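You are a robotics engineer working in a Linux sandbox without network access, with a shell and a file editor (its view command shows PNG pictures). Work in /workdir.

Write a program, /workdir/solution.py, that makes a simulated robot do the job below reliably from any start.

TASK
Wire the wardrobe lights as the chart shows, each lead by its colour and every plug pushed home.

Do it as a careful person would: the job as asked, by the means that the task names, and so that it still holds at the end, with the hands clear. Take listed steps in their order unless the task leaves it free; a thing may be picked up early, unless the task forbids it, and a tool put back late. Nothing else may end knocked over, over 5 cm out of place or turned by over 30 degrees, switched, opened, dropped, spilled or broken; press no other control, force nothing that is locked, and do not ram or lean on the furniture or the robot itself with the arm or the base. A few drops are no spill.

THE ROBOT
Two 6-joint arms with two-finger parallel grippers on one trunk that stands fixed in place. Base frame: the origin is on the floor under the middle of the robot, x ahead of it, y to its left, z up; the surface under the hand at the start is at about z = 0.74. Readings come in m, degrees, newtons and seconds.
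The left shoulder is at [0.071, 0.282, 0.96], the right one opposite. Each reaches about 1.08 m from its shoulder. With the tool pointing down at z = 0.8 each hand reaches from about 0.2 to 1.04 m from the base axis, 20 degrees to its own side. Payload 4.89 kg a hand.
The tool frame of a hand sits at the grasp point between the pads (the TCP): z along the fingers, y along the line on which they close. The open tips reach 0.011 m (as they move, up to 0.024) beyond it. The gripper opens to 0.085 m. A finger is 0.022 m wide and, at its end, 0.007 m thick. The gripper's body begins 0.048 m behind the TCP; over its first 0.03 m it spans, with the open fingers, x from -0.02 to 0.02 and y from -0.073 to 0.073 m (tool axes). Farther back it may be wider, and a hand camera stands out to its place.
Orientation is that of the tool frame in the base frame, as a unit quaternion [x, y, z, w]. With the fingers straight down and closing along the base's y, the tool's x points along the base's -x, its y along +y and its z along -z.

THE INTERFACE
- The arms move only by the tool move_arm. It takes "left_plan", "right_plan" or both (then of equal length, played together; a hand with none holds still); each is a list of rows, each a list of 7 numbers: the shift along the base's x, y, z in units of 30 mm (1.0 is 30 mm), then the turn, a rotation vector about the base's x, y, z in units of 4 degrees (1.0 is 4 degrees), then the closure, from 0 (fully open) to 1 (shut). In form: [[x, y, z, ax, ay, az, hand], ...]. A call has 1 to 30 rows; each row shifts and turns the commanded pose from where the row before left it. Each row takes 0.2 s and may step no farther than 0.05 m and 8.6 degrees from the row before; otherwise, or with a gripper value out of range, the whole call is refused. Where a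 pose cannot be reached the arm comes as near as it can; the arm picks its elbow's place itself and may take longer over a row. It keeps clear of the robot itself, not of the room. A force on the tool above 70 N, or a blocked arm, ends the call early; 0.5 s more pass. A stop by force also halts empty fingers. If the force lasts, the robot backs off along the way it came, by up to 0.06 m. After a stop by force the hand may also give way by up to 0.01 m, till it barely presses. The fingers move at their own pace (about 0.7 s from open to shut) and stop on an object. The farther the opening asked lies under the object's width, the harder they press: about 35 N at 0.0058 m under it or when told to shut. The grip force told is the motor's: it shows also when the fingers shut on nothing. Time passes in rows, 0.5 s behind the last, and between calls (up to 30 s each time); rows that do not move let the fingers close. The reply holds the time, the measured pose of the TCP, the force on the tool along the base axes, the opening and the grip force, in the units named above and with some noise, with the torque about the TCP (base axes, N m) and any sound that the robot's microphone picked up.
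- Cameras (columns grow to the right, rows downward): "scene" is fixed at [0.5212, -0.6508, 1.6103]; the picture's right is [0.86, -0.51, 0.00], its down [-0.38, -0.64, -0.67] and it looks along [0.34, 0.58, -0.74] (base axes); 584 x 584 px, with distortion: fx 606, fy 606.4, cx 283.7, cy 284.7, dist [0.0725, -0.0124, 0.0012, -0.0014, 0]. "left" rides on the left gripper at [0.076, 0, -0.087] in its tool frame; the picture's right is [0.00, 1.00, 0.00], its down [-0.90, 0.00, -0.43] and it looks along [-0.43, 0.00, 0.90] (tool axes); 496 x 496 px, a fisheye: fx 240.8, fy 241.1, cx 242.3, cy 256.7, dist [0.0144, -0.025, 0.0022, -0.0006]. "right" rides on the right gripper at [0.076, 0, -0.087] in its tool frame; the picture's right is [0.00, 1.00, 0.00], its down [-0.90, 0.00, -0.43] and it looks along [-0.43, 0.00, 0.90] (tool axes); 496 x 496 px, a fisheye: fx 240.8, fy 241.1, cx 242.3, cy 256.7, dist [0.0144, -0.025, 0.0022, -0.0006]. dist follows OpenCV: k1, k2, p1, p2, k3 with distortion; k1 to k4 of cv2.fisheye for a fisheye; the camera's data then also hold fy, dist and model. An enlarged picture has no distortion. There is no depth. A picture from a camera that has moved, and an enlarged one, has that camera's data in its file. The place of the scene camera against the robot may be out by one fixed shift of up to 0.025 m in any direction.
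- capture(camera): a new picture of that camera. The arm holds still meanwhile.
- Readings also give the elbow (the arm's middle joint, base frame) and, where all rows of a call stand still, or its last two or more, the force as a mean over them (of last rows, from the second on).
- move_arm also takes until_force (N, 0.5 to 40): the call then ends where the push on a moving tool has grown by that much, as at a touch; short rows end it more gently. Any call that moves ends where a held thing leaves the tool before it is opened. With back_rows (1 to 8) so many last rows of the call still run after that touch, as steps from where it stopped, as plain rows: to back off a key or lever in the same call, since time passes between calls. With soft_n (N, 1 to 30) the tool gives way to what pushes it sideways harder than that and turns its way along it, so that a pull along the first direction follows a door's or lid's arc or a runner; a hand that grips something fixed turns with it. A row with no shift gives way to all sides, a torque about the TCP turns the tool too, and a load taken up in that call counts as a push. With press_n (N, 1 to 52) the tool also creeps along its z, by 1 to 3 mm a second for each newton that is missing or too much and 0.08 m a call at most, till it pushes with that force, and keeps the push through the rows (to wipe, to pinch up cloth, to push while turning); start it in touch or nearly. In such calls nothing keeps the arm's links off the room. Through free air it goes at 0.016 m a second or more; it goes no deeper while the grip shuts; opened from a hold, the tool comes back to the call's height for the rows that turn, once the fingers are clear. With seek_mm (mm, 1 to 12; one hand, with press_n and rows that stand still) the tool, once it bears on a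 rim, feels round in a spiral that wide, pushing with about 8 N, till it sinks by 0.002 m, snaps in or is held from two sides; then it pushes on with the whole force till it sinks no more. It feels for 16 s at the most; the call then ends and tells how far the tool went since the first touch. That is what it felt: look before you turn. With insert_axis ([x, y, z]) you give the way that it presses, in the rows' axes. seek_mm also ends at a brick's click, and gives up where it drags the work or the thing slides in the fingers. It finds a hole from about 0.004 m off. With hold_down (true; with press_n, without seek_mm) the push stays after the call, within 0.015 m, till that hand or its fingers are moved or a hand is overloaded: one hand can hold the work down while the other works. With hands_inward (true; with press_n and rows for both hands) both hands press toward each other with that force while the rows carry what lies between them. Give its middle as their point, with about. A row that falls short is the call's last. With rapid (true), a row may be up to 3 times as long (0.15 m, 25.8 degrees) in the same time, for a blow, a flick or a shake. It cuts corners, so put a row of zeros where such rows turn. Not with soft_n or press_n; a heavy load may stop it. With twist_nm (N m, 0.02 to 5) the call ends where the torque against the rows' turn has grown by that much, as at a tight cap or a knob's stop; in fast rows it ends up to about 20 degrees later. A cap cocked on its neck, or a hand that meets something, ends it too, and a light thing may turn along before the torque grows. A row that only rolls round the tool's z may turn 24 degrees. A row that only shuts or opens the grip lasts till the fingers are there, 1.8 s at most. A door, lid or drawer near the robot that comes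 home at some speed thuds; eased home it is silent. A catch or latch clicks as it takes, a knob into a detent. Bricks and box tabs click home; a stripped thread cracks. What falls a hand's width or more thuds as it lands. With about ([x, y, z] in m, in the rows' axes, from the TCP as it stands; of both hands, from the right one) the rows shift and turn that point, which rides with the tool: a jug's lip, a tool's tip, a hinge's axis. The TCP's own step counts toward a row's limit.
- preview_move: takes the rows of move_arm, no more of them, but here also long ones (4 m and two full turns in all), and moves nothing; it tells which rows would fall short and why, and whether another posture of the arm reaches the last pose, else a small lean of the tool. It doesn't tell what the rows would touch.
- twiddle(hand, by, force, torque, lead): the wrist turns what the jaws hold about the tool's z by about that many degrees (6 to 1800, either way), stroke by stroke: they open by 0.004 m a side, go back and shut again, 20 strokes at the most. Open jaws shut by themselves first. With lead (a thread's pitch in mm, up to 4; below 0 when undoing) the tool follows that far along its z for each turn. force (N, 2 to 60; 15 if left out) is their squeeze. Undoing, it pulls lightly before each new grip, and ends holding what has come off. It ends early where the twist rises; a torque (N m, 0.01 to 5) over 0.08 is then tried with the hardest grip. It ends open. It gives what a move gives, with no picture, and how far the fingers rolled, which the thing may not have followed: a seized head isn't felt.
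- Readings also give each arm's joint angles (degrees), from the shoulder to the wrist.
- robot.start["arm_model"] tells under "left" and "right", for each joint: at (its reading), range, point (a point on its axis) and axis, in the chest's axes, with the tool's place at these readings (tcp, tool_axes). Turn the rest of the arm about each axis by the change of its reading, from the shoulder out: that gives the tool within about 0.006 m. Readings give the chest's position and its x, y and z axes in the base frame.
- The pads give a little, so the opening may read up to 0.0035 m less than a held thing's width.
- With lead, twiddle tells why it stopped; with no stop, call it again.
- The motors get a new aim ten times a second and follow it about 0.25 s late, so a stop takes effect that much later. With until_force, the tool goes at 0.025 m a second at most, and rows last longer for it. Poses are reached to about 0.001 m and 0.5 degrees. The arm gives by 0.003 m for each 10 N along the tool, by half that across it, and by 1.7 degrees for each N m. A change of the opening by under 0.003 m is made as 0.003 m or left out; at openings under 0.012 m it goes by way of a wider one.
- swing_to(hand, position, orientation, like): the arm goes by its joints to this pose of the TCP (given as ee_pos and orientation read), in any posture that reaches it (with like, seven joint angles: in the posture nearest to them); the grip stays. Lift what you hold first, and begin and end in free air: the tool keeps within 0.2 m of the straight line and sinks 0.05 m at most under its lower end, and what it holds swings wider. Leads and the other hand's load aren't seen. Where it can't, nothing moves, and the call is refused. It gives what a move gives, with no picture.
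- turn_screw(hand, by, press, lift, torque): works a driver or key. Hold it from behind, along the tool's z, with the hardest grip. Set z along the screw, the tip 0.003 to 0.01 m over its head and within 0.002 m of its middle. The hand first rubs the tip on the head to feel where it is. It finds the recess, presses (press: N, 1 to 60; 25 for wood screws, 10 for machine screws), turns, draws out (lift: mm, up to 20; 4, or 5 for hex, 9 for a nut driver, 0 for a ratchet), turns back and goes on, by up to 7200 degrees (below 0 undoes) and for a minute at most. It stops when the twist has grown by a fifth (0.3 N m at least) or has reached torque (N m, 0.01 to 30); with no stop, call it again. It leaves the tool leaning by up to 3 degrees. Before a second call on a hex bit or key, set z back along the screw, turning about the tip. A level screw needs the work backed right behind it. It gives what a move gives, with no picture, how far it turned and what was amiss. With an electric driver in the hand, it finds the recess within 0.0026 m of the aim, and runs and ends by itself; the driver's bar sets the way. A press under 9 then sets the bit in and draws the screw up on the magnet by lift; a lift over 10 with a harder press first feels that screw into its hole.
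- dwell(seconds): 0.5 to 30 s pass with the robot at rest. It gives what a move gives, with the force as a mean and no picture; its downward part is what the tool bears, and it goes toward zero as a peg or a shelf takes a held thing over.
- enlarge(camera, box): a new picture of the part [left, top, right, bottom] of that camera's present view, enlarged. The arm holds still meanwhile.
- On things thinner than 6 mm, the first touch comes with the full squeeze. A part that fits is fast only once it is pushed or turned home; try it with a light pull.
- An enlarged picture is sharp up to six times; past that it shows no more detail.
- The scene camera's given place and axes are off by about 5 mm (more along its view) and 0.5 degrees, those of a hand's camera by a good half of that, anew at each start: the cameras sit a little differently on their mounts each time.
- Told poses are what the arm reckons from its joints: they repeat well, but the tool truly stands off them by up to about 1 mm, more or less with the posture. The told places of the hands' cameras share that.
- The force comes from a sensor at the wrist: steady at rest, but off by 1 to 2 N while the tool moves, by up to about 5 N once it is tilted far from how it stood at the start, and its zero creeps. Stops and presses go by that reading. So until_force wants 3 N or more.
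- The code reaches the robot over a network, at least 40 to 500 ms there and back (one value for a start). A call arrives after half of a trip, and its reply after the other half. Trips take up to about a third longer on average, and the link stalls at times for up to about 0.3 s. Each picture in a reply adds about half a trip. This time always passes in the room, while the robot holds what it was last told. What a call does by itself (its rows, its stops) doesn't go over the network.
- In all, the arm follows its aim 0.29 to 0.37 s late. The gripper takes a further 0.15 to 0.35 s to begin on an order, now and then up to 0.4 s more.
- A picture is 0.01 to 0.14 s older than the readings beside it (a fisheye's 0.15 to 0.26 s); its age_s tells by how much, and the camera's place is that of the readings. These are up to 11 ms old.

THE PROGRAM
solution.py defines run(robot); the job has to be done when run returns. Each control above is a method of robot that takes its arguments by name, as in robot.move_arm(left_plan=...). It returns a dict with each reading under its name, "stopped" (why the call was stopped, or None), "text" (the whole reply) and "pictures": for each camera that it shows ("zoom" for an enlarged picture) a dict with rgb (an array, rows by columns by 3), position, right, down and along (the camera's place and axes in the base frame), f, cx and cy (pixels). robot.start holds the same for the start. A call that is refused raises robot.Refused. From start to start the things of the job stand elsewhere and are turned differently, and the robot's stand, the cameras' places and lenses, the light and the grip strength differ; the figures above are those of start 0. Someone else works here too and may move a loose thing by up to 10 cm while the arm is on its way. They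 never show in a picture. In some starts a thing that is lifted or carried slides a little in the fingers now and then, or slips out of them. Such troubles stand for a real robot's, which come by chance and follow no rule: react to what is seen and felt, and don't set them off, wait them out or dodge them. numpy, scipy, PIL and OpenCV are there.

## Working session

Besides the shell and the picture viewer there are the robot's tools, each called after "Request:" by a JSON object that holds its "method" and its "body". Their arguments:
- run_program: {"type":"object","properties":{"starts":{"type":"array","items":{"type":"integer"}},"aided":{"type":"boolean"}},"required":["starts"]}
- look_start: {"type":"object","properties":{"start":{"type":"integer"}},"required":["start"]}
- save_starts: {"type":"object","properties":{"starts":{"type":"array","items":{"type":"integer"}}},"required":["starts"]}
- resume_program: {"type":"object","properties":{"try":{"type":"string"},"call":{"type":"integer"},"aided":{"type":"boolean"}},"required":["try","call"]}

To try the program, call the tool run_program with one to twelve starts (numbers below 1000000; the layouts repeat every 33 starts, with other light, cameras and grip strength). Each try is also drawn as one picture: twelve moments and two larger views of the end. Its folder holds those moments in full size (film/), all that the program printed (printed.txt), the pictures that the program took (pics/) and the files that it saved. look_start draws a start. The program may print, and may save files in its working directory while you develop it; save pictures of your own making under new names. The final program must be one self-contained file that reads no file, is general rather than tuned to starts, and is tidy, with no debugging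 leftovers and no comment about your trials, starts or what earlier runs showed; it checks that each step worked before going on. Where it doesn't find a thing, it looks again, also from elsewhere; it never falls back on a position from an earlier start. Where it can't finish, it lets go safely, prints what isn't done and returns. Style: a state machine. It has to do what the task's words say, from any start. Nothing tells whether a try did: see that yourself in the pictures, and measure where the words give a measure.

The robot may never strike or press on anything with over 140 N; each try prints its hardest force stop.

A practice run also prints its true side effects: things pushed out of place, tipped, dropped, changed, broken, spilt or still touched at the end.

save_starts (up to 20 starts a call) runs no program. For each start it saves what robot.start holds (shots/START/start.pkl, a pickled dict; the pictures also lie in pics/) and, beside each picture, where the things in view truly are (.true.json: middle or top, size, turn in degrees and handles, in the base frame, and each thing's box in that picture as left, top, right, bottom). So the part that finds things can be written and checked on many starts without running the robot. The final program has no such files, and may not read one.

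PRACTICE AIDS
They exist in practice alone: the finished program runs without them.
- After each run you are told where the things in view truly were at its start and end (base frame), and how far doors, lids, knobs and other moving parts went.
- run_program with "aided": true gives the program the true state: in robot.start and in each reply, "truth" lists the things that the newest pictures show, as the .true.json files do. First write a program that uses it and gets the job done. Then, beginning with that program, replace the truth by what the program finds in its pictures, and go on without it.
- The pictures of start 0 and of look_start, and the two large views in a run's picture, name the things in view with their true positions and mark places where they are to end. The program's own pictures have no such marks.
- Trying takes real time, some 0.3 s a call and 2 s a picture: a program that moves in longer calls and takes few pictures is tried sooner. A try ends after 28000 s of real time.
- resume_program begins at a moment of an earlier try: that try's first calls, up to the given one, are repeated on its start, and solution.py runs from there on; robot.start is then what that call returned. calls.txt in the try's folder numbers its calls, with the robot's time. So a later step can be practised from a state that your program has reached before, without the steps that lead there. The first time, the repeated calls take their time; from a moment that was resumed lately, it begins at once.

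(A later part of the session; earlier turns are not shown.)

View /workdir/my/v.png

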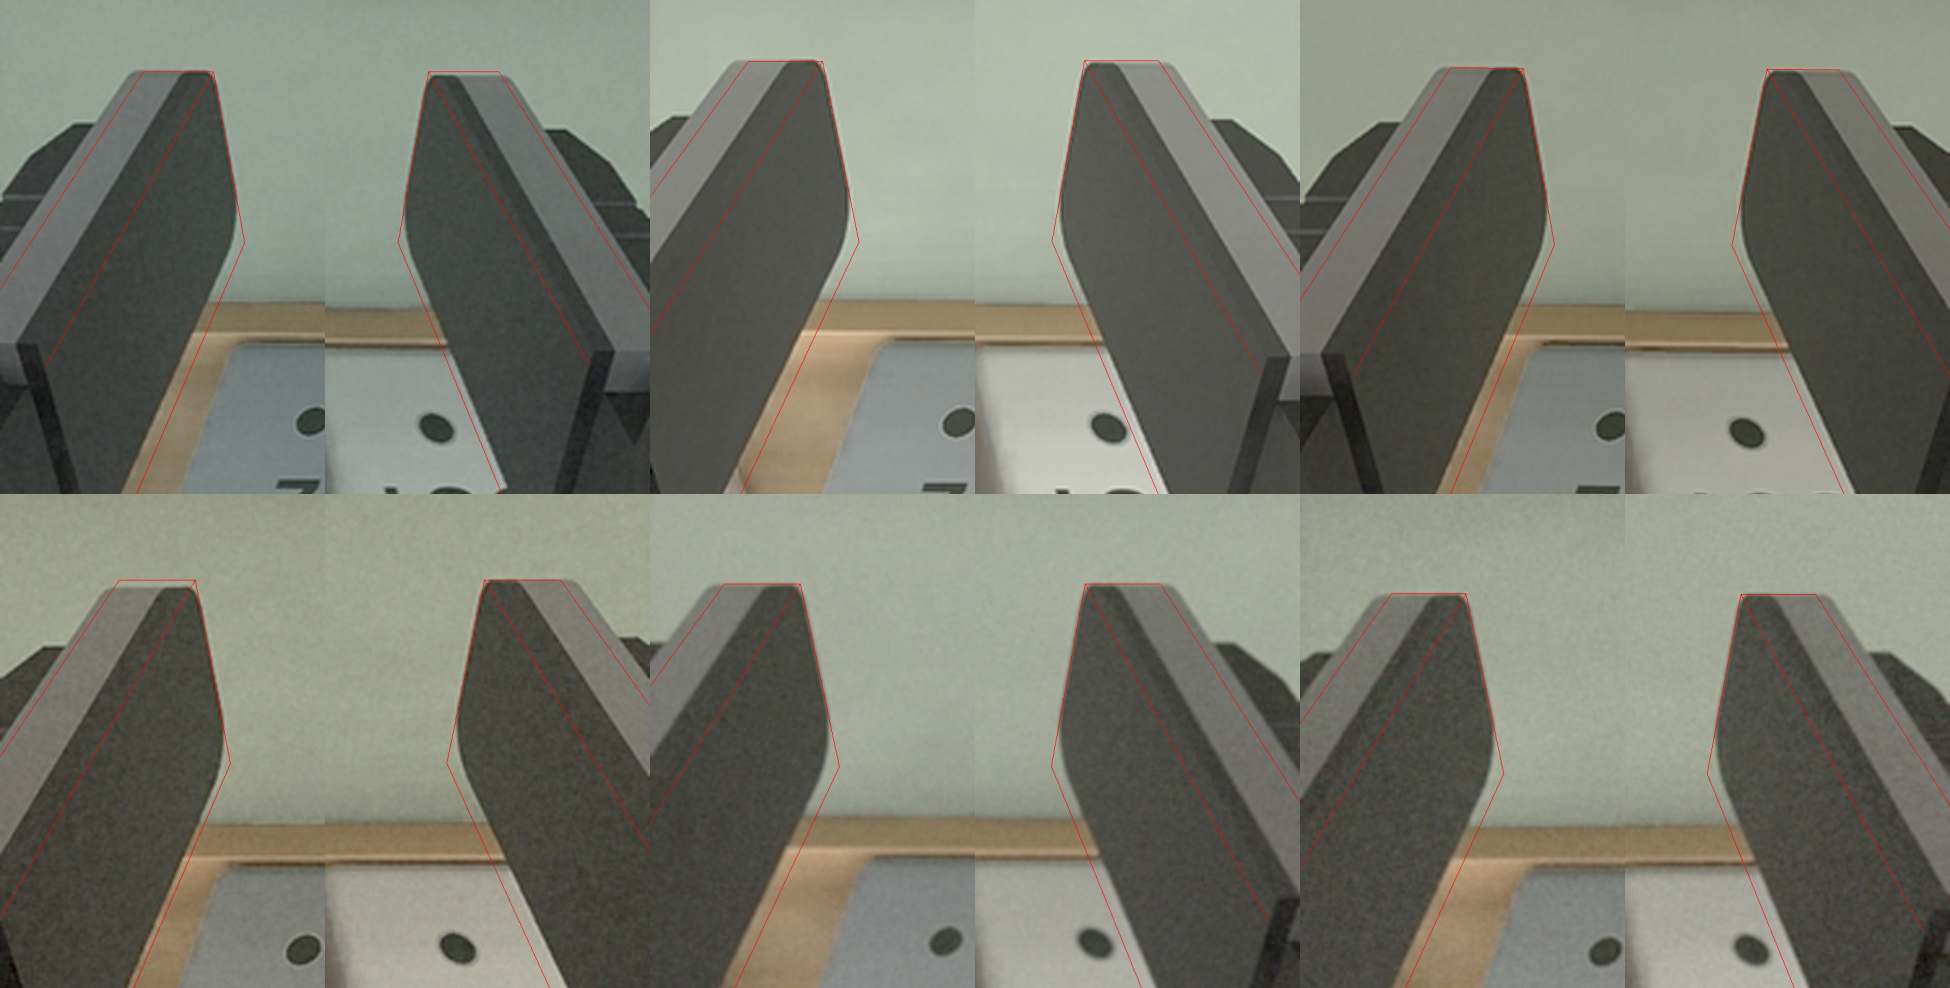

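```bash
cd /workdir && ls && ls src my runs && cat src/a_base.py
```

```text
my
pics
runs
shots
solution.py
src
start0
my:
cam.py
dev.py
devlog.py
lib0.py
m.py
mont.py
scene_0.png
scene_18.png
scene_27.png
scene_9.png
stats.py
t1.py
t2.py
t3.py
t4.py
t5.py
t6.py
t7.py
v.png
v2.png

runs:
003_start0
004_start0
005_start0
006_start0
007_start1
007_start13
007_start14
007_start16
007_start20
007_start24
007_start6
007_start8

src:
a_base.py
b_board.py
d_arm.py
"""Wire the wardrobe lights: read the chart, then plug each lead in, end by end.

Lengths are in metres and angles in degrees. A hand's attitude is (yaw, lean): at (0, 0) the
fingers point down and the hand's camera is on the robot's side; lean tips the fingers ahead.
"""
from dataclasses import dataclass

import cv2
import numpy as np
from scipy.optimize import least_squares
from scipy.spatial.transform import Rotation

HANDS = ("left", "right")
SIDE = {"left": 1.0, "right": -1.0}
COLOURS = ("red", "black", "yellow", "blue")
UP = np.array([0.0, 0.0, 1.0])
TABLE_Z = 0.74

# A plug, measured along its axis from its middle.
PLUG_HALF = 0.0065
BODY_FRONT, BODY_REAR = 0.014, -0.012
PLUG_TIP, PLUG_TAIL = 0.024, -0.024
CORD_RADIUS = 0.00225
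CORD_LENGTH = 0.40

# The board, in its own frame: x into the devices from their faces, y to the left, z from the table.
SOCKET_Y = np.array([0.201, 0.133, 0.083, 0.025, -0.022, -0.069, -0.152, -0.216])
SOCKET_Z = 0.030
SOCKET_RADIUS = 0.003
BOARD_PARTS = (
    ("wood", (0.0, -0.250, 0.0), (0.140, 0.250, 0.008)),
    ("wood", (0.0, -0.250, 0.0), (0.330, -0.124, 0.008)),
    ("white", (0.0, -0.238, 0.0), (0.300, -0.194, 0.061)),
    ("white", (0.0, -0.174, 0.0), (0.180, -0.130, 0.061)),
    ("grey", (0.0, -0.092, 0.0), (0.060, 0.048, 0.058)),
    ("white", (0.0, 0.060, 0.0), (0.060, 0.156, 0.062)),
    ("dark", (0.0, 0.166, 0.0), (0.110, 0.236, 0.060)),
)

# The gripper and the arm.
FULL_OPENING = 0.085
FINGER_TIP = 0.0235
WRIST_BACK, WRIST_LINK, WRIST_ASIDE, ARM_LENGTH = 0.242, 0.0997, 0.1333, 0.817


# ---------------------------------------------------------------- geometry

def turn(axis, degrees):
    return Rotation.from_euler(axis, degrees, degrees=True).as_matrix()


def attitude(yaw, lean):
    """The tool's axes, as columns, for a yaw and a lean."""
    return turn("z", yaw) @ turn("y", -lean) @ np.diag([-1.0, 1.0, -1.0])


def heading(yaw):
    return np.array([np.cos(np.radians(yaw)), np.sin(np.radians(yaw)), 0.0])


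def bearing(vector):
    return np.degrees(np.arctan2(vector[1], vector[0]))


def wrap(degrees):
    return (degrees + 180.0) % 360.0 - 180.0


def ramp(value, low, high):
    """0 at low, 1 at high and linear between them."""
    return np.clip((value - low) / (high - low), 0.0, 1.0)


def shaded(eye, points, boxes, margin):
    """Which points have one of the axis-aligned boxes between them and the eye."""
    ray = np.asarray(points - eye, np.float32)
    inverse = 1.0 / np.where(np.abs(ray) < 1e-9, np.float32(1e-9), ray)
    hit = np.zeros(ray.shape[:-1], bool)
    for low, high in boxes:
        enter, leave = 0.0, 1.0
        for k in range(3):
            a = np.float32(low[k] - margin - eye[k]) * inverse[..., k]
            b = np.float32(high[k] + margin - eye[k]) * inverse[..., k]
            enter, leave = np.maximum(enter, np.minimum(a, b)), np.minimum(leave, np.maximum(a, b))
        hit |= enter < leave
    return hit


def box_distance(points, boxes):
    """Each point's distance from the nearest of the boxes; below 0 inside one."""
    nearest = np.full(points.shape[:-1], np.inf)
    for low, high in boxes:
        gap = np.maximum(np.subtract(low, points), np.subtract(points, high))
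        distance = np.linalg.norm(np.maximum(gap, 0), axis=-1) + np.minimum(gap.max(-1), 0)
        nearest = np.minimum(nearest, distance)
    return nearest


def finger_tip(opening):
    """How far the finger tips stand beyond the TCP at this opening."""
    return FINGER_TIP - 0.057 * (1 - np.sqrt(1 - ((opening / 2 - 0.0058) / 0.0585) ** 2))


def gripper_boxes(opening):
    """The gripper's outline in the tool frame, without its camera."""
    inner, tip = opening / 2, finger_tip(opening)
    finger = (
        (0.011, inner, inner + 0.007, tip - 0.038, tip),
        (0.011, inner, inner + 0.013, tip - 0.046, tip - 0.006),
        (0.015, inner - 0.002, inner + 0.034, tip - 0.062, tip - 0.042),
        (0.020, 0.5 * inner, max(inner + 0.036, 0.056), tip - 0.082, tip - 0.060),
    )
    boxes = [((-0.020, -0.073, -0.100), (0.020, 0.073, -0.050)),
             ((-0.056, -0.038, -0.200), (0.038, 0.038, -0.086))]
    for x, near, far, back, front in finger:
        boxes += [((-x, near, back), (x, far, front)), ((-x, -far, back), (x, -near, front))]
    return boxes


def gripper_points(opening):
    """Points all over the gripper and its camera, in the tool frame."""
    points = []
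    for low, high in gripper_boxes(opening) + [((0.064, -0.014, -0.118), (0.096, 0.014, -0.088))]:
        ticks = [np.linspace(a, b, int((b - a) / 0.016) + 2) for a, b in zip(low, high)]
        points.append(np.stack(np.meshgrid(*ticks), -1).reshape(-1, 3))
    return np.concatenate(points)


# ---------------------------------------------------------------- pictures

class View:
    """A hand camera's picture with its camera model and the hand's pose at that moment."""

    def __init__(self, picture, tcp, axes, opening, mount_error):
        self.rgb = np.asarray(picture["rgb"], np.float32)
        self.tcp, self.axes, self.opening = tcp, axes, opening
        self.eye = np.asarray(picture["position"], float) + axes @ mount_error
        u, _, v = np.linalg.svd(np.array([picture["right"], picture["down"], picture["along"]]))
        self.frame = u @ v
        self.focal = np.array([picture["f"], picture.get("fy", picture["f"])])
        self.centre = np.array([picture["cx"], picture["cy"]])
        self.fisheye = picture["dist"] if picture.get("model") == "fisheye" else None

    def project(self, points):
        q = (np.asarray(points) - self.eye) @ self.frame.T
        if self.fisheye is None:
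            flat = q[..., :2] / np.maximum(q[..., 2:], 1e-6)
        else:
            radius = np.linalg.norm(q[..., :2], axis=-1, keepdims=True) + 1e-12
            angle = np.minimum(np.arctan2(radius, q[..., 2:]), 1.3)
            bend = sum(k * angle ** (2 * i + 2) for i, k in enumerate(self.fisheye))
            flat = q[..., :2] / radius * angle * (1 + bend)
        return flat * self.focal + self.centre

    def sample(self, points, image=None):
        """The picture's values, or those of an image like it, at a 2-D array of 3-D points."""
        return sample(self.rgb if image is None else image, self.project(points))

    def sees(self, points, margin=0.003):
        """Which points are in the picture and not behind the gripper."""
        pixels, size = self.project(points), np.array(self.rgb.shape[1::-1])
        inside = ((pixels > 2) & (pixels < size - 3)).all(-1)
        if self.fisheye is not None:
            inside &= np.linalg.norm(pixels - size / 2, axis=-1) < 0.51 * size[0]
        eye, points = (self.eye - self.tcp) @ self.axes, (points - self.tcp) @ self.axes
        return inside & ~shaded(eye, points, gripper_boxes(self.opening), margin)


def sample(image, pixels):
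    pixels = np.asarray(pixels, np.float32)
    return cv2.remap(image, pixels[..., 0], pixels[..., 1], cv2.INTER_LINEAR,
                     borderMode=cv2.BORDER_REPLICATE)


def blur(image, sigma):
    return cv2.GaussianBlur(np.asarray(image, np.float32), (0, 0), sigma)


def disc(radius):
    size = 2 * int(round(radius)) + 1
    return cv2.getStructuringElement(cv2.MORPH_ELLIPSE, (size, size))


class Grid:
    """A map's cells over the table: rows run along x and columns along y."""

    def __init__(self, low, high, cell):
        self.low, self.cell = np.array(low[:2], float), cell
        ticks = [np.arange(a, b, cell) for a, b in zip(low[:2], high[:2])]
        self.xy = np.stack(np.meshgrid(*ticks, indexing="ij"), -1)

    def points(self, z):
        return np.dstack([self.xy, np.full(self.xy.shape[:2], z)])

    def pixels(self, points):
        return ((np.asarray(points)[..., :2] - self.low) / self.cell)[..., ::-1]

    def read(self, image, points):
        pixels = self.pixels(points)
        flat = sample(np.asarray(image, np.float32), pixels.reshape(-1, 1, 2))
        return flat.reshape(pixels.shape[:-1])


def table_colour(rgb):
    """The colour of the green table top among these pixels."""
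    rgb = rgb.reshape(-1, 3)
    log = np.log(rgb + 8)
    green = log[:, 1] - (log[:, 0] + log[:, 2]) / 2
    plain = (rgb.min(1) > 45) & (np.abs(log[:, 0] - log[:, 2]) < 0.3)
    return np.median(rgb[plain & (green >= np.percentile(green[plain], 55))], axis=0)


def tints(rgb, reference):
    """Redness, blueness and lightness against a reference colour, on a log scale."""
    log = np.log((rgb + 8) / (np.asarray(reference, np.float32) + 8))
    return log[..., 0] - log[..., 1], log[..., 2] - log[..., 1], log.mean(-1)


def table_likeness(rgb, table):
    red, blue, light = tints(rgb, table)
    return ramp(np.hypot(red, blue), 0.11, 0.06) * ramp(light, -0.9, -0.7)


def colour_likeness(rgb, table, span):
    """For each lead's colour, how much each pixel has it; span is a plug's length in pixels."""
    red, blue, light = tints(rgb, table)
    likeness = {
        "red": ramp(red + 0.3 * np.minimum(blue, 0), 0.2, 0.8),
        "yellow": ramp(-blue - 0.8 * np.maximum(red - 0.3, 0), 0.2, 0.7),
        "blue": ramp(blue - red, 0.3, 1.0),
    }
    square = np.ones((int(span) | 1,) * 2, np.uint8)
    ground = np.minimum(cv2.morphologyEx(blur(light, 1.0), cv2.MORPH_CLOSE, square), 0.1)
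    grey = ramp(blur(red + blue, 0.8), 0.03, 0.13)
    coloured = np.max(list(likeness.values()), axis=0)
    likeness["black"] = ramp(ground - light, 0.15, 0.65) * grey * ramp(coloured, 0.3, 0.05)
    return likeness


def steepest_fall(image, pixels, normals, reach):
    """Along each normal: how far off the image falls most steeply, and by how much it falls there."""
    offsets = np.arange(-reach - 3, reach + 3.1, 0.5)
    profile = sample(image, pixels[:, None] + offsets[:, None] * normals[:, None])
    slope = (profile[:, :-4] - profile[:, 4:])[:, 3:-3]
    best = slope[:, 1:-1].argmax(1) + 1
    rows = np.arange(len(best))
    before, peak, after = (slope[rows, best + k] for k in (-1, 0, 1))
    fine = np.clip(0.5 * (before - after) / np.minimum(before - 2 * peak + after, -1e-9), -0.5, 0.5)
    return offsets[best + 5] + 0.5 * fine, profile[rows, best] - profile[rows, best + 10]


def fit_outline(shots, outline, place, start, spread, reaches, contrast):
    """Fit a rigid thing's pose to its edges in one or more pictures.

    shots are (view, image) pairs, each image high on the thing; outline(view, pose) gives points
    of the thing on its edge, with their outward normals in the picture; place(pose, points) puts
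    them in the base frame; spread is how far the pose may lie from start. Returns the pose and
    the share of the outline that was found.
    """
    start, spread = np.array(start, float), np.array(spread, float)
    change, share = np.zeros(len(start)), 0.0
    for reach in reaches:
        found, count = [], 0
        for view, image in shots:
            points, normals = outline(view, start + change * spread)
            if len(points) < 4:
                continue
            pixels = view.project(place(start + change * spread, points))
            offset, fall = steepest_fall(image, pixels, normals, reach)
            keep, count = fall > contrast, count + len(points)
            found.append((view, points[keep], normals[keep], ((pixels * normals).sum(1) + offset)[keep]))

        def misfit(trial):
            pose = start + trial * spread
            return np.concatenate([(view.project(place(pose, points)) * normals).sum(1) - aim
                                   for view, points, normals, aim in found] + [trial])

        change = least_squares(misfit, change, loss="cauchy", f_scale=max(reach / 4, 1.0)).x
        share = (np.abs(misfit(change)[:-len(start)]) < 2.0).sum() / max(count, 1)
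    return start + change * spread, share


def find_mount_error(view, table):
    """How far the camera sits from its told place, from where the open fingers show over the table."""
    inner, tip = view.opening / 2, finger_tip(view.opening)
    edges = (((0.011, inner + 0.001, tip), (0.011, inner + 0.006, tip)),
             ((-0.006, inner, tip), (0.008, inner, tip)),
             ((-0.011, inner, tip - 0.016), (-0.011, inner, tip - 0.006)))

    def place(shift, points):
        return (points - shift) @ view.axes.T + view.tcp

    def outline(_, shift):
        points, normals = [], []
        for side in (1, -1):
            for ends in np.array(edges) * [1, side, 1]:
                along = np.diff(view.project(place(shift, ends)), axis=0)[0]
                points.append(np.linspace(*ends, 12))
                normals.append(np.tile(side * along[::-1] * [1, -1] / np.linalg.norm(along), (12, 1)))
        return np.concatenate(points), np.concatenate(normals)

    darkness = -blur(view.rgb.mean(2), 0.8) / np.mean(table)
    return fit_outline([(view, darkness)], outline, place, np.zeros(3), [0.004] * 3, (32, 12, 5, 3), 0.06)
```

```bash
cd /workdir && cat src/b_board.py src/d_arm.py my/dev.py my/devlog.py my/t6.py my/t7.py && cat solution.py | tail -70
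```

```text
# ---------------------------------------------------------------- the board and the chart

@dataclass
class Board:
    origin: np.ndarray
    yaw: float

    def __post_init__(self):
        self.axes = turn("z", self.yaw)
        self.ahead, self.left = self.axes[:, 0], self.axes[:, 1]
        self.boxes = [(low, high) for _, low, high in BOARD_PARTS]

    def to_base(self, points):
        return np.asarray(points) @ self.axes.T + self.origin

    def to_board(self, points):
        return (np.asarray(points) - self.origin) @ self.axes

    def socket(self, index):
        return self.to_base([0.0, SOCKET_Y[index], SOCKET_Z])


def find_board(views, tables):
    """Match the board's pattern of wood and devices with the views, seen from above."""
    cell = 0.004
    grid = Grid((0.3, -0.8), (1.6, 0.8), cell)
    evidence = dict.fromkeys(("table", "wood", "white", "grey", "dark"), 0.0)
    for view, table in zip(views, tables):
        for height, kinds in ((0.005, ("table", "wood")), (0.06, ("white", "grey", "dark"))):
            points = grid.points(TABLE_Z + height)
            rgb, seen = view.sample(points), view.sees(points)
            red, blue, light = tints(rgb, table)
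            green = table_likeness(rgb, table)
            likeness = {
                "table": green,
                "wood": ramp(red, 0.12, 0.2) * ramp(blue, -0.02, -0.12) * ramp(blue, -0.7, -0.5),
                "white": ramp(light, 0.05, 0.2) * (1 - green),
                "grey": ramp(blue, 0.08, 0.15) * ramp(light, -0.6, -0.4),
                "dark": ramp(light, -0.4, -0.7),
            }
            for kind in kinds:
                evidence[kind] = evidence[kind] + seen * (2 * likeness[kind] - 1)
    pattern = Grid((-0.1, -0.32), (0.4, 0.32), cell)
    best = (-np.inf, None)
    for yaw in range(-12, 13, 2):
        local = pattern.points(0.004) @ turn("z", yaw)
        parts = {kind: box_distance(local, [b for k, *b in BOARD_PARTS if k == kind])
                 for kind in ("wood", "white", "grey", "dark")}
        devices = np.min([parts[kind] for kind in ("white", "grey", "dark")], axis=0)
        masks = {kind: parts[kind] < 0 for kind in ("white", "grey", "dark")}
        masks["wood"] = (parts["wood"] < 0) & (devices > 0.012)
        masks["table"] = (parts["wood"] > 0.004) & (parts["wood"] < 0.03)
        score = sum(cv2.matchTemplate(np.float32(evidence[kind]), np.float32(mask / mask.sum()),
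                                      cv2.TM_CCORR) for kind, mask in masks.items())
        score = score / (len(masks) * len(views))
        row, column = np.unravel_index(score.argmax(), score.shape)
        if score[row, column] > best[0]:
            origin = np.append(grid.xy[row, column] - pattern.low, TABLE_Z)
            best = (score[row, column], Board(origin, float(yaw)))
    return best


def find_socket(view, board, expected, reach):
    """Where the socket's dark mouth shows on the devices' faces near the expected point, or None."""
    cell = 0.00025
    ticks = np.arange(-reach - 0.005, reach + 0.005, cell)
    across, height = np.meshgrid(ticks, ticks)
    points = expected + across[..., None] * board.left + height[..., None] * UP
    light = blur(np.log(view.sample(points).mean(2) + 8), 1.5)
    angles = np.radians(np.arange(0, 360, 15))
    rim = np.stack([np.cos(angles), np.sin(angles)], 1)
    centres = np.stack(np.meshgrid(*[np.arange(20, len(ticks) - 20)] * 2), -1).reshape(-1, 1, 2)
    rise = (sample(light, centres + rim * (SOCKET_RADIUS + 0.001) / cell)
            - sample(light, centres + rim * (SOCKET_RADIUS - 0.001) / cell))
    score = np.clip(rise, -0.3, 0.3).mean(1)
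    if score.max() < 0.12:
        return None
    column, row = centres[score.argmax(), 0]
    ring = SOCKET_RADIUS * (rim[:, :1] * board.left + rim[:, 1:] * UP)

    def place(offset, ring_points):
        return expected + offset[0] * board.left + offset[1] * UP + ring_points

    def outline(_, offset):
        tangent = view.project(place(offset, np.roll(ring, 1, 0))) - view.project(place(offset, np.roll(ring, -1, 0)))
        normals = tangent[:, ::-1] * [1, -1] / np.linalg.norm(tangent, axis=1, keepdims=True)
        outward = view.project(place(offset, ring)) - view.project(place(offset, 0.0))
        return ring, normals * np.sign((normals * outward).sum(1, keepdims=True))

    darkness = -np.log(blur(view.rgb.mean(2), 0.7) + 8)
    offset, share = fit_outline([(view, darkness)], outline, place, (ticks[column], ticks[row]),
                                (0.002, 0.002), (3, 2), 0.1)
    return place(offset, 0.0) if share > 0.55 else None


def refine_board(board, views):
    """Fit the board to the sockets that these views show; None unless they show all of them."""
    sightings = []
    for view in views:
        for index in range(len(SOCKET_Y)):
            expected = board.socket(index)
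            if view.sees(expected + np.outer([-0.012, 0.012], board.left)).all():
                mouth = find_socket(view, board, expected, 0.010)
                if mouth is not None:
                    sightings.append((view, index, view.project(mouth)))
    if len(sightings) < len(SOCKET_Y):
        return None

    def moved(change):
        return Board(board.origin + change[:3] * 0.001, board.yaw + change[3])

    def misfit(change):
        trial = moved(change)
        return np.concatenate([view.project(trial.socket(index)) - pixel for view, index, pixel in sightings])

    change = least_squares(misfit, np.zeros(4), loss="soft_l1").x
    close = np.linalg.norm(misfit(change).reshape(-1, 2), axis=1) < 6
    matched = {index for (_, index, _), good in zip(sightings, close) if good}
    return moved(change) if len(matched) >= len(SOCKET_Y) - 1 else None


def read_chart(view):
    """The colours of the chart's plugs, in the order of the sockets, or None.

    A line across the chart's row of plugs meets eight strokes of colour with paper between them.
    """
    middle = view.rgb[120:-120, 120:-120].reshape(-1, 3)
    paper = np.median(middle[middle.mean(1) >= np.percentile(middle.mean(1), 70)], axis=0)
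    red, blue, light = tints(blur(view.rgb, 0.8), paper)
    label = np.select([red > 0.55, blue < -0.4, blue - red > 0.55, light < -0.75, light > -0.4],
                      [COLOURS.index(c) for c in ("red", "yellow", "blue", "black")] + [-1], -2)
    votes, size = {}, label.shape[1]
    for slant in range(-15, 16, 3):
        warp = cv2.getRotationMatrix2D((size / 2, size / 2), slant, 1.0)
        turned = cv2.warpAffine(np.float32(label), warp, label.shape[::-1], flags=cv2.INTER_NEAREST,
                                borderValue=-2)
        for line in turned[::2, ::-1].astype(int):
            starts = np.flatnonzero(np.diff(line, prepend=-3))
            strokes = [line[a] for a, b in zip(starts, starts[1:])
                       if line[a] >= 0 and 5 <= b - a <= 24
                       and -1 in line[max(a - 6, 0):a] and -1 in line[b:b + 6]]
            if sorted(strokes) == sorted(2 * list(range(len(COLOURS)))):
                votes[tuple(strokes)] = votes.get(tuple(strokes), 0) + 1
    if not votes or max(votes.values()) < max(8, 0.7 * sum(votes.values())):
        return None
    return [COLOURS[k] for k in max(votes, key=votes.get)]


# ---------------------------------------------------------------- the arms

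class Arm:
    """One arm with its gripper and its camera."""

    def __init__(self, robot, hand):
        self.robot, self.hand = robot, hand
        self.mount_error = np.zeros(3)
        self.closure = 0.0
        self.note(robot.start)
        self.yaw, self.lean = bearing(-self.axes[:, 0]), 0.0
        self.shoulder = (np.array(robot.start["arm_model"][hand]["point"][0])
                         + np.array(robot.start["chest position"]))

    def note(self, reply):
        """Keep this arm's readings from a reply."""
        self.tcp = np.array(reply[f"{self.hand}_ee_pos"])
        self.axes = Rotation.from_quat(reply[f"{self.hand}_orientation"]).as_matrix()
        self.opening = reply[f"{self.hand}_grip_width"]
        self.force = np.array(reply.get(f"{self.hand}_mean force", reply[f"{self.hand}_wrist_force"]))
        self.stopped = reply["stopped"]
        self.heard = " ".join(line for line in reply["text"].splitlines() if line.startswith("heard"))

    def play(self, steps, **options):
        """Run (shift, turn) steps as rows, in as many calls as they take; True unless stopped."""
        rows = [[*map(float, np.divide(shift, 0.03)), *map(float, np.divide(spin, 4.0)), self.closure]
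                for shift, spin in steps]
        for first in range(0, len(rows), 30):
            self.note(self.robot.move_arm(**{f"{self.hand}_plan": rows[first:first + 30]}, **options))
            if self.stopped:
                return False
        return True

    def go(self, target, yaw=None, lean=None, step=0.04, rest=1, **options):
        """Go straight to a pose, turning evenly on the way; yaw is not taken modulo 360."""
        yaw, lean = self.yaw if yaw is None else yaw, self.lean if lean is None else lean
        shift = np.asarray(target) - self.tcp
        count = int(max(np.linalg.norm(shift) / step, np.hypot(yaw - self.yaw, lean - self.lean) / 7)) + 1
        steps, axes, before = [], self.axes, self.yaw
        for part in np.arange(1, count + 1) / count:
            following = attitude(self.yaw + part * (yaw - self.yaw), self.lean + part * (lean - self.lean))
            spin = Rotation.from_matrix(following @ axes.T).as_rotvec(degrees=True)
            spin *= min(1.0, 8.5 / (np.linalg.norm(spin) + 1e-9))
            steps.append((shift / count, spin))
            axes = Rotation.from_rotvec(spin, degrees=True).as_matrix() @ axes
        arrived = self.play(steps + [STILL] * rest, **options)
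        middle = (before + yaw) / 2
        self.yaw = middle + wrap(bearing(self.axes[:, 1]) - 90 - middle)
        self.lean = np.degrees(np.arctan2(self.axes[2, 0] * -1, -self.axes[2, 2]))
        return arrived and np.linalg.norm(self.tcp - target) < 0.004

    def nudge(self, shift, step=0.002, rest=2, **options):
        """Shift the commanded pose, whatever load the tool is under."""
        count = int(np.linalg.norm(shift) / step) + 1
        return self.play([(np.asarray(shift) / count, np.zeros(3))] * count + [STILL] * rest, **options)

    def set_opening(self, opening):
        self.closure = float(np.clip(1 - opening / FULL_OPENING, 0, 1))
        self.play([STILL])

    def look(self, box=None):
        """The hand camera's whole picture, or a box of it enlarged."""
        if box is None:
            picture = self.robot.capture(camera=self.hand)["pictures"][self.hand]
        else:
            box = [int(round(edge)) for edge in box]
            picture = self.robot.enlarge(camera=self.hand, box=box)["pictures"]["zoom"]
        return View(picture, self.tcp, self.axes, self.opening, self.mount_error)


STILL = (np.zeros(3), np.zeros(3))


import pickle,glob,time,sys,os,json
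import numpy as np
np.set_printoptions(precision=2,suppress=True,linewidth=170)
exec(''.join(open(f).read() for f in sorted(glob.glob('/workdir/src/[a-e]_*.py'))))
def lv(f):
    d=pickle.load(open(f,'rb'));v=View.__new__(View);v.__dict__.update(d);v.rgb=v.rgb.astype(np.float32);return v
def setm(v,m):
    v.eye=v.eye+v.axes@(m-v.mount_error);v.mount_error=m;return v
def bgr(im): return np.ascontiguousarray(np.clip(im,0,255).astype(np.uint8)[...,::-1])
def sheet(ims,c,out='/workdir/my/v.png'):
    H=max(i.shape[0] for i in ims);W=max(i.shape[1] for i in ims);o=[]
    for i in ims:
        a=np.zeros((H,W,3),np.uint8);a[:i.shape[0],:i.shape[1]]=i;o.append(a)
    while len(o)%c:o.append(o[0]*0)
    cv2.imwrite(out,np.vstack([np.hstack(o[i:i+c]) for i in range(0,len(o),c)]))


import pickle as _pk
_look=Arm.look
_n=[0]
TAG=['']
def _logged(self,box=None):
    v=_look(self,box);_n[0]+=1
    d=dict(v.__dict__);d['rgb']=v.rgb.astype(np.uint8);d['hand']=self.hand;d['mount_error']=self.mount_error
    _pk.dump(d,open(f'v{_n[0]:03d}_{TAG[0]}.pkl','wb'));v.n=_n[0]
    return v
Arm.look=_logged
exec(open('my/dev.py').read())
M=[];Ys=[]
for D in sorted(glob.glob('runs/007_*')):
    V=[lv(f) for f in sorted(glob.glob(D+'/v*.pkl'))];b=Board(*pickle.load(open(D+'/board.pkl','rb')))
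    g=Grid((0.6,-0.45),(1.1,0.45),0.005).points(TABLE_Z);ts=[table_colour(v.sample(g)[v.sees(g)]) for v in V[:2]]
    t=time.time();ms=[find_mount_error(V[i],T) for i,T in zip((3,6),ts)]
    M+=[m for m,_ in ms]
    sv=[setm(V[i],ms[i//6][0]) for i in (4,5,7,8)]
    r=refine_board(b,sv)
    print(D,[(m*1000,round(s,2)) for m,s in ms],r.origin*1000,round(r.yaw,2),''.join(c[:3]+' ' for c in read_chart(V[2])),round(time.time()-t,1))
    for v in sv:
        y=np.full((8,2),np.nan)
        for i in range(8):
            if v.sees(r.socket(i)+np.outer([-.012,.012],r.left)).all():
                m=find_socket(v,r,r.socket(i),0.01)
                if m is not None:y[i]=(m-r.socket(i))[1:]*1000
                else: print('miss',i)
        Ys.append(y)
print(np.mean(M,0)*1000,np.std(M,0)*1000);print(np.nanmean(Ys,0).T,'\n',np.nanstd(Ys,0).T)
exec(open('my/dev.py').read())
ims=[]
for f in sorted(glob.glob('runs/007_*/v*_fing.pkl'))[:6]:
    v=lv(f);m,s=find_mount_error(v,np.array([125,137,114.]));setm(v,m)
    im=bgr(255*(v.rgb/255)**0.6);S=4
    im=cv2.resize(im,None,fx=S,fy=S,interpolation=cv2.INTER_CUBIC);w=v.opening/2;t=finger_tip(v.opening)
    for s in (1,-1):
        for a,b in [((.011,w,t),(.011,w+.007,t)),((.011,w+.007,t),(.011,w+.007,t-.037)),((.011,w,t),(-.011,w,t)),((-.011,w,t),(-.011,w,t-.037)),((.011,w,t),(.011,w,t-.037))]:
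            P=np.array([a,b])*[1,s,1]@v.axes.T+v.tcp;u=((v.project(P)+.5)*S-.5).round().astype(int)
            cv2.line(im,tuple(u[0]),tuple(u[1]),(0,0,255),1)
    ims.append(np.hstack([im[130*S:320*S,:125*S],im[130*S:320*S,-125*S:]])[:, :]);print(m*1000)
sheet([cv2.resize(i,None,fx=.65,fy=.65,interpolation=cv2.INTER_AREA) for i in ims],3)
    def go(self, target, yaw=None, lean=None, step=0.04, rest=1, **options):
        """Go straight to a pose, turning evenly on the way; yaw is not taken modulo 360."""
        yaw, lean = self.yaw if yaw is None else yaw, self.lean if lean is None else lean
        shift = np.asarray(target) - self.tcp
        count = int(max(np.linalg.norm(shift) / step, np.hypot(yaw - self.yaw, lean - self.lean) / 7)) + 1
        steps, axes, before = [], self.axes, self.yaw
        for part in np.arange(1, count + 1) / count:
            following = attitude(self.yaw + part * (yaw - self.yaw), self.lean + part * (lean - self.lean))
            spin = Rotation.from_matrix(following @ axes.T).as_rotvec(degrees=True)
            spin *= min(1.0, 8.5 / (np.linalg.norm(spin) + 1e-9))
            steps.append((shift / count, spin))
            axes = Rotation.from_rotvec(spin, degrees=True).as_matrix() @ axes
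        arrived = self.play(steps + [STILL] * rest, **options)
        middle = (before + yaw) / 2
        self.yaw = middle + wrap(bearing(self.axes[:, 1]) - 90 - middle)
        self.lean = np.degrees(np.arctan2(self.axes[2, 0] * -1, -self.axes[2, 2]))
        return arrived and np.linalg.norm(self.tcp - target) < 0.004

    def nudge(self, shift, step=0.002, rest=2, **options):
        """Shift the commanded pose, whatever load the tool is under."""
        count = int(np.linalg.norm(shift) / step) + 1
        return self.play([(np.asarray(shift) / count, np.zeros(3))] * count + [STILL] * rest, **options)

    def set_opening(self, opening):
        self.closure = float(np.clip(1 - opening / FULL_OPENING, 0, 1))
        self.play([STILL])

    def look(self, box=None):
        """The hand camera's whole picture, or a box of it enlarged."""
        if box is None:
            picture = self.robot.capture(camera=self.hand)["pictures"][self.hand]
        else:
            box = [int(round(edge)) for edge in box]
            picture = self.robot.enlarge(camera=self.hand, box=box)["pictures"]["zoom"]
        return View(picture, self.tcp, self.axes, self.opening, self.mount_error)


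STILL = (np.zeros(3), np.zeros(3))




import pickle as _pk
_look=Arm.look
_n=[0]
TAG=['']
def _logged(self,box=None):
    v=_look(self,box);_n[0]+=1
    d=dict(v.__dict__);d['rgb']=v.rgb.astype(np.uint8);d['hand']=self.hand;d['mount_error']=self.mount_error
    _pk.dump(d,open(f'v{_n[0]:03d}_{TAG[0]}.pkl','wb'));v.n=_n[0]
    return v
Arm.look=_logged
def run(robot):
    arms={h:Arm(robot,h) for h in HANDS};vs=[]
    for h,a in arms.items():
        a.go([0.70,0.27*SIDE[h],1.02],0,25,rest=2);TAG[0]='survey';vs.append(a.look())
    g=Grid((0.6,-0.45),(1.1,0.45),0.005).points(TABLE_Z)
    ts=[table_colour(v.sample(g)[v.sees(g)]) for v in vs]
    sc,b=find_board(vs,ts);print(sc,b.origin,b.yaw)
    _pk.dump((b.origin,b.yaw),open('board.pkl','wb'))
    for h,a in arms.items():
        a.go([0.45,0.5*SIDE[h],1.05],0,20)
    for h,a in arms.items():
        if h=='left':
            a.go(b.to_base([0.0,0.1,0.27]),0,55,rest=2);TAG[0]='chart';a.look([122,110,362,350])
        a.go(b.to_base([-0.13,0.0,0.10]),0,5,rest=2);TAG[0]='fing';a.look([142,220,342,420])
        for y in ([0.05,0.17] if h=='left' else [-0.06,-0.18]):
            a.go(b.to_base([-0.06,y,0.13]),0,25,rest=2);TAG[0]='sock';a.look([117,131,367,381])
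            print(a.tcp,a.yaw,a.lean)
        a.go([0.45,0.5*SIDE[h],1.05],0,20)
```

```bash
cd /workdir && python3 my/t6.py && python3 my/t7.py; ls runs/007_start1 shots/0; cat shots/0/*/000_scene.true.json 2>/dev/null | head -50; ls shots/0/*
```

```text
runs/007_start1 [(array([ 4.05, -0.07, -3.41]), np.float64(0.68)), (array([-0.65,  3.56,  1.37]), np.float64(0.67))] [757.17  52.21 739.83] -0.3 red red bla bla yel blu blu yel  0.4
runs/007_start13 [(array([ 1.08, -2.45, -0.18]), np.float64(0.67)), (array([ 0.02, -0.86,  4.62]), np.float64(0.51))] [708.34   1.71 738.22] 0.14 red red bla bla yel blu blu yel  0.3
runs/007_start14 [(array([-0.54,  2.61,  5.21]), np.float64(0.67)), (array([2.41, 2.42, 4.51]), np.float64(0.68))] [807.41 100.71 739.6 ] 0.17 red red bla bla yel blu blu yel  0.3
runs/007_start16 [(array([1.72, 2.06, 5.68]), np.float64(0.68)), (array([2.81, 1.91, 0.94]), np.float64(0.68))] [807.18 -47.79 739.13] -0.05 red red bla bla yel blu blu yel  0.4
runs/007_start20 [(array([-1.9 , -1.49,  1.24]), np.float64(0.69)), (array([ 6.19,  1.68, -7.9 ]), np.float64(0.67))] [808.02 101.9  738.7 ] -0.16 red red bla bla yel blu blu yel  0.4
runs/007_start24 [(array([2.19, 1.9 , 0.62]), np.float64(0.67)), (array([ 6.18,  0.19, -4.33]), np.float64(0.68))] [858.27 -48.31 739.21] 0.28 red red bla bla yel blu blu yel  0.4
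runs/007_start6 [(array([-1.03, -2.76,  7.38]), np.float64(0.71)), (array([ 2.1 ,  2.69, -0.87]), np.float64(0.67))] [856.42 -48.77 739.64] 0.11 red red bla bla yel blu blu yel  0.3
runs/007_start8 [(array([ 4.02, -2.37, -0.92]), np.float64(0.67)), (array([-0.22,  0.15, -1.72]), np.float64(0.67))] [806.19 -47.38 740.59] -0.19 red red bla bla yel blu blu yel  0.3
[1.78 0.57 0.77] [2.38 2.   3.94]
[[ 1.89 -0.21 -0.11 -0.01  0.03 -0.02  0.14 -0.98]
 [ 0.1   0.14  0.04 -0.09 -0.08 -0.12  0.09  0.17]] 
 [[0.59 0.81 0.58 0.41 0.31 0.4  0.75 0.71]
 [0.24 0.35 0.37 0.57 0.52 0.51 0.34 0.13]]
[ 4.05 -0.07 -3.41]
[-0.65  3.56  1.37]
[ 1.08 -2.45 -0.18]
[ 0.02 -0.86  4.62]
[-0.54  2.61  5.21]
[2.41 2.42 4.51]
runs/007_start1:
board.pkl
calls.txt
film
film.png
pics
printed.txt
solution.py
v001_survey.pkl
v002_survey.pkl
v003_chart.pkl
v004_fing.pkl
v005_sock.pkl
v006_sock.pkl
v007_fing.pkl
v008_sock.pkl
v009_sock.pkl

shots/0:
pics
start.pkl
{"time_s": 0.0, "things": [{"name": "red lead", "centre": [0.796, 0.483, 0.743], "corners": [[0.898, 0.432, 0.746], [0.867, 0.573, 0.746], [0.739, 0.512, 0.742], [0.757, 0.433, 0.742]], "top_z": 0.746, "box": [129, 154, 189, 205]}, {"name": "red plug", "centre": [0.888, 0.577, 0.746], "size": [0.013, 0.013, 0.048], "yaw": -78.0, "tilt": 90, "foot_top_z": [0.74, 0.753], "box": [152, 146, 168, 156]}, {"name": "red plug", "centre": [0.919, 0.437, 0.746], "size": [0.013, 0.013, 0.048], "yaw": -78.0, "tilt": 90, "foot_top_z": [0.74, 0.753], "box": [187, 173, 205, 184]}, {"name": "black lead", "centre": [0.668, 0.406, 0.743], "corners": [[0.765, 0.466, 0.747], [0.642, 0.469, 0.742], [0.614, 0.367, 0.742], [0.747, 0.323, 0.746]], "top_z": 0.747}, {"name": "black plug", "centre": [0.787, 0.463, 0.747], "size": [0.013, 0.013, 0.048], "yaw": -98.0, "tilt":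 88, "foot_top_z": [0.74, 0.754], "box": [134, 186, 149, 195]}, {"name": "black plug", "centre": [0.768, 0.32, 0.746], "size": [0.013, 0.013, 0.048], "yaw": -98.0, "tilt": 90, "foot_top_z": [0.74, 0.753]}, {"name": "yellow lead", "centre": [0.592, -0.195, 0.741], "corners": [[0.696, -0.147, 0.746], [0.565, -0.135, 0.741], [0.537, -0.232, 0.738], [0.661, -0.287, 0.746]], "top_z": 0.746, "box": [136, 410, 247, 516]}, {"name": "yellow plug", "centre": [0.717, -0.152, 0.746], "size": [0.013, 0.013, 0.048], "yaw": -104.0, "tilt": 90, "foot_top_z": [0.74, 0.753], "box": [224, 400, 252, 413]}, {"name": "yellow plug", "centre": [0.682, -0.292, 0.746], "size": [0.013, 0.013, 0.048], "yaw": -104.0, "tilt": 90, "foot_top_z": [0.74, 0.753], "box": [246, 481, 277, 496]}, {"name": "blue lead", "centre": [0.871, -0.404, 0.743], "corners": [[0.978, -0.443, 0.746], [0.931, -0.307, 0.746], [0.814, -0.374, 0.742], [0.858, -0.47, 0.742]], "top_z": 0.746, "box": [363, 419, 483, 536]}, {"name": "blue plug", "centre": [0.951, -0.3, 0.746], "size": [0.013, 0.013, 0.048], "yaw": -71.0, "tilt": 90, "foot_top_z": [0.74, 0.753], "box": [397, 400, 416, 421]}, {"name": "blue plug", "centre": [0.999, -0.436, 0.746], "size": [0.013, 0.013, 0.048], "yaw": -71.0, "tilt": 90, "foot_top_z": [0.74, 0.753], "box": [478, 453, 496, 477]}]}shots/0/start.pkl

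shots/0/pics:
000_left.json
000_left.png
000_left.true.json
000_right.json
000_right.png
000_right.true.json
000_scene.json
000_scene.png
000_scene.true.json
```

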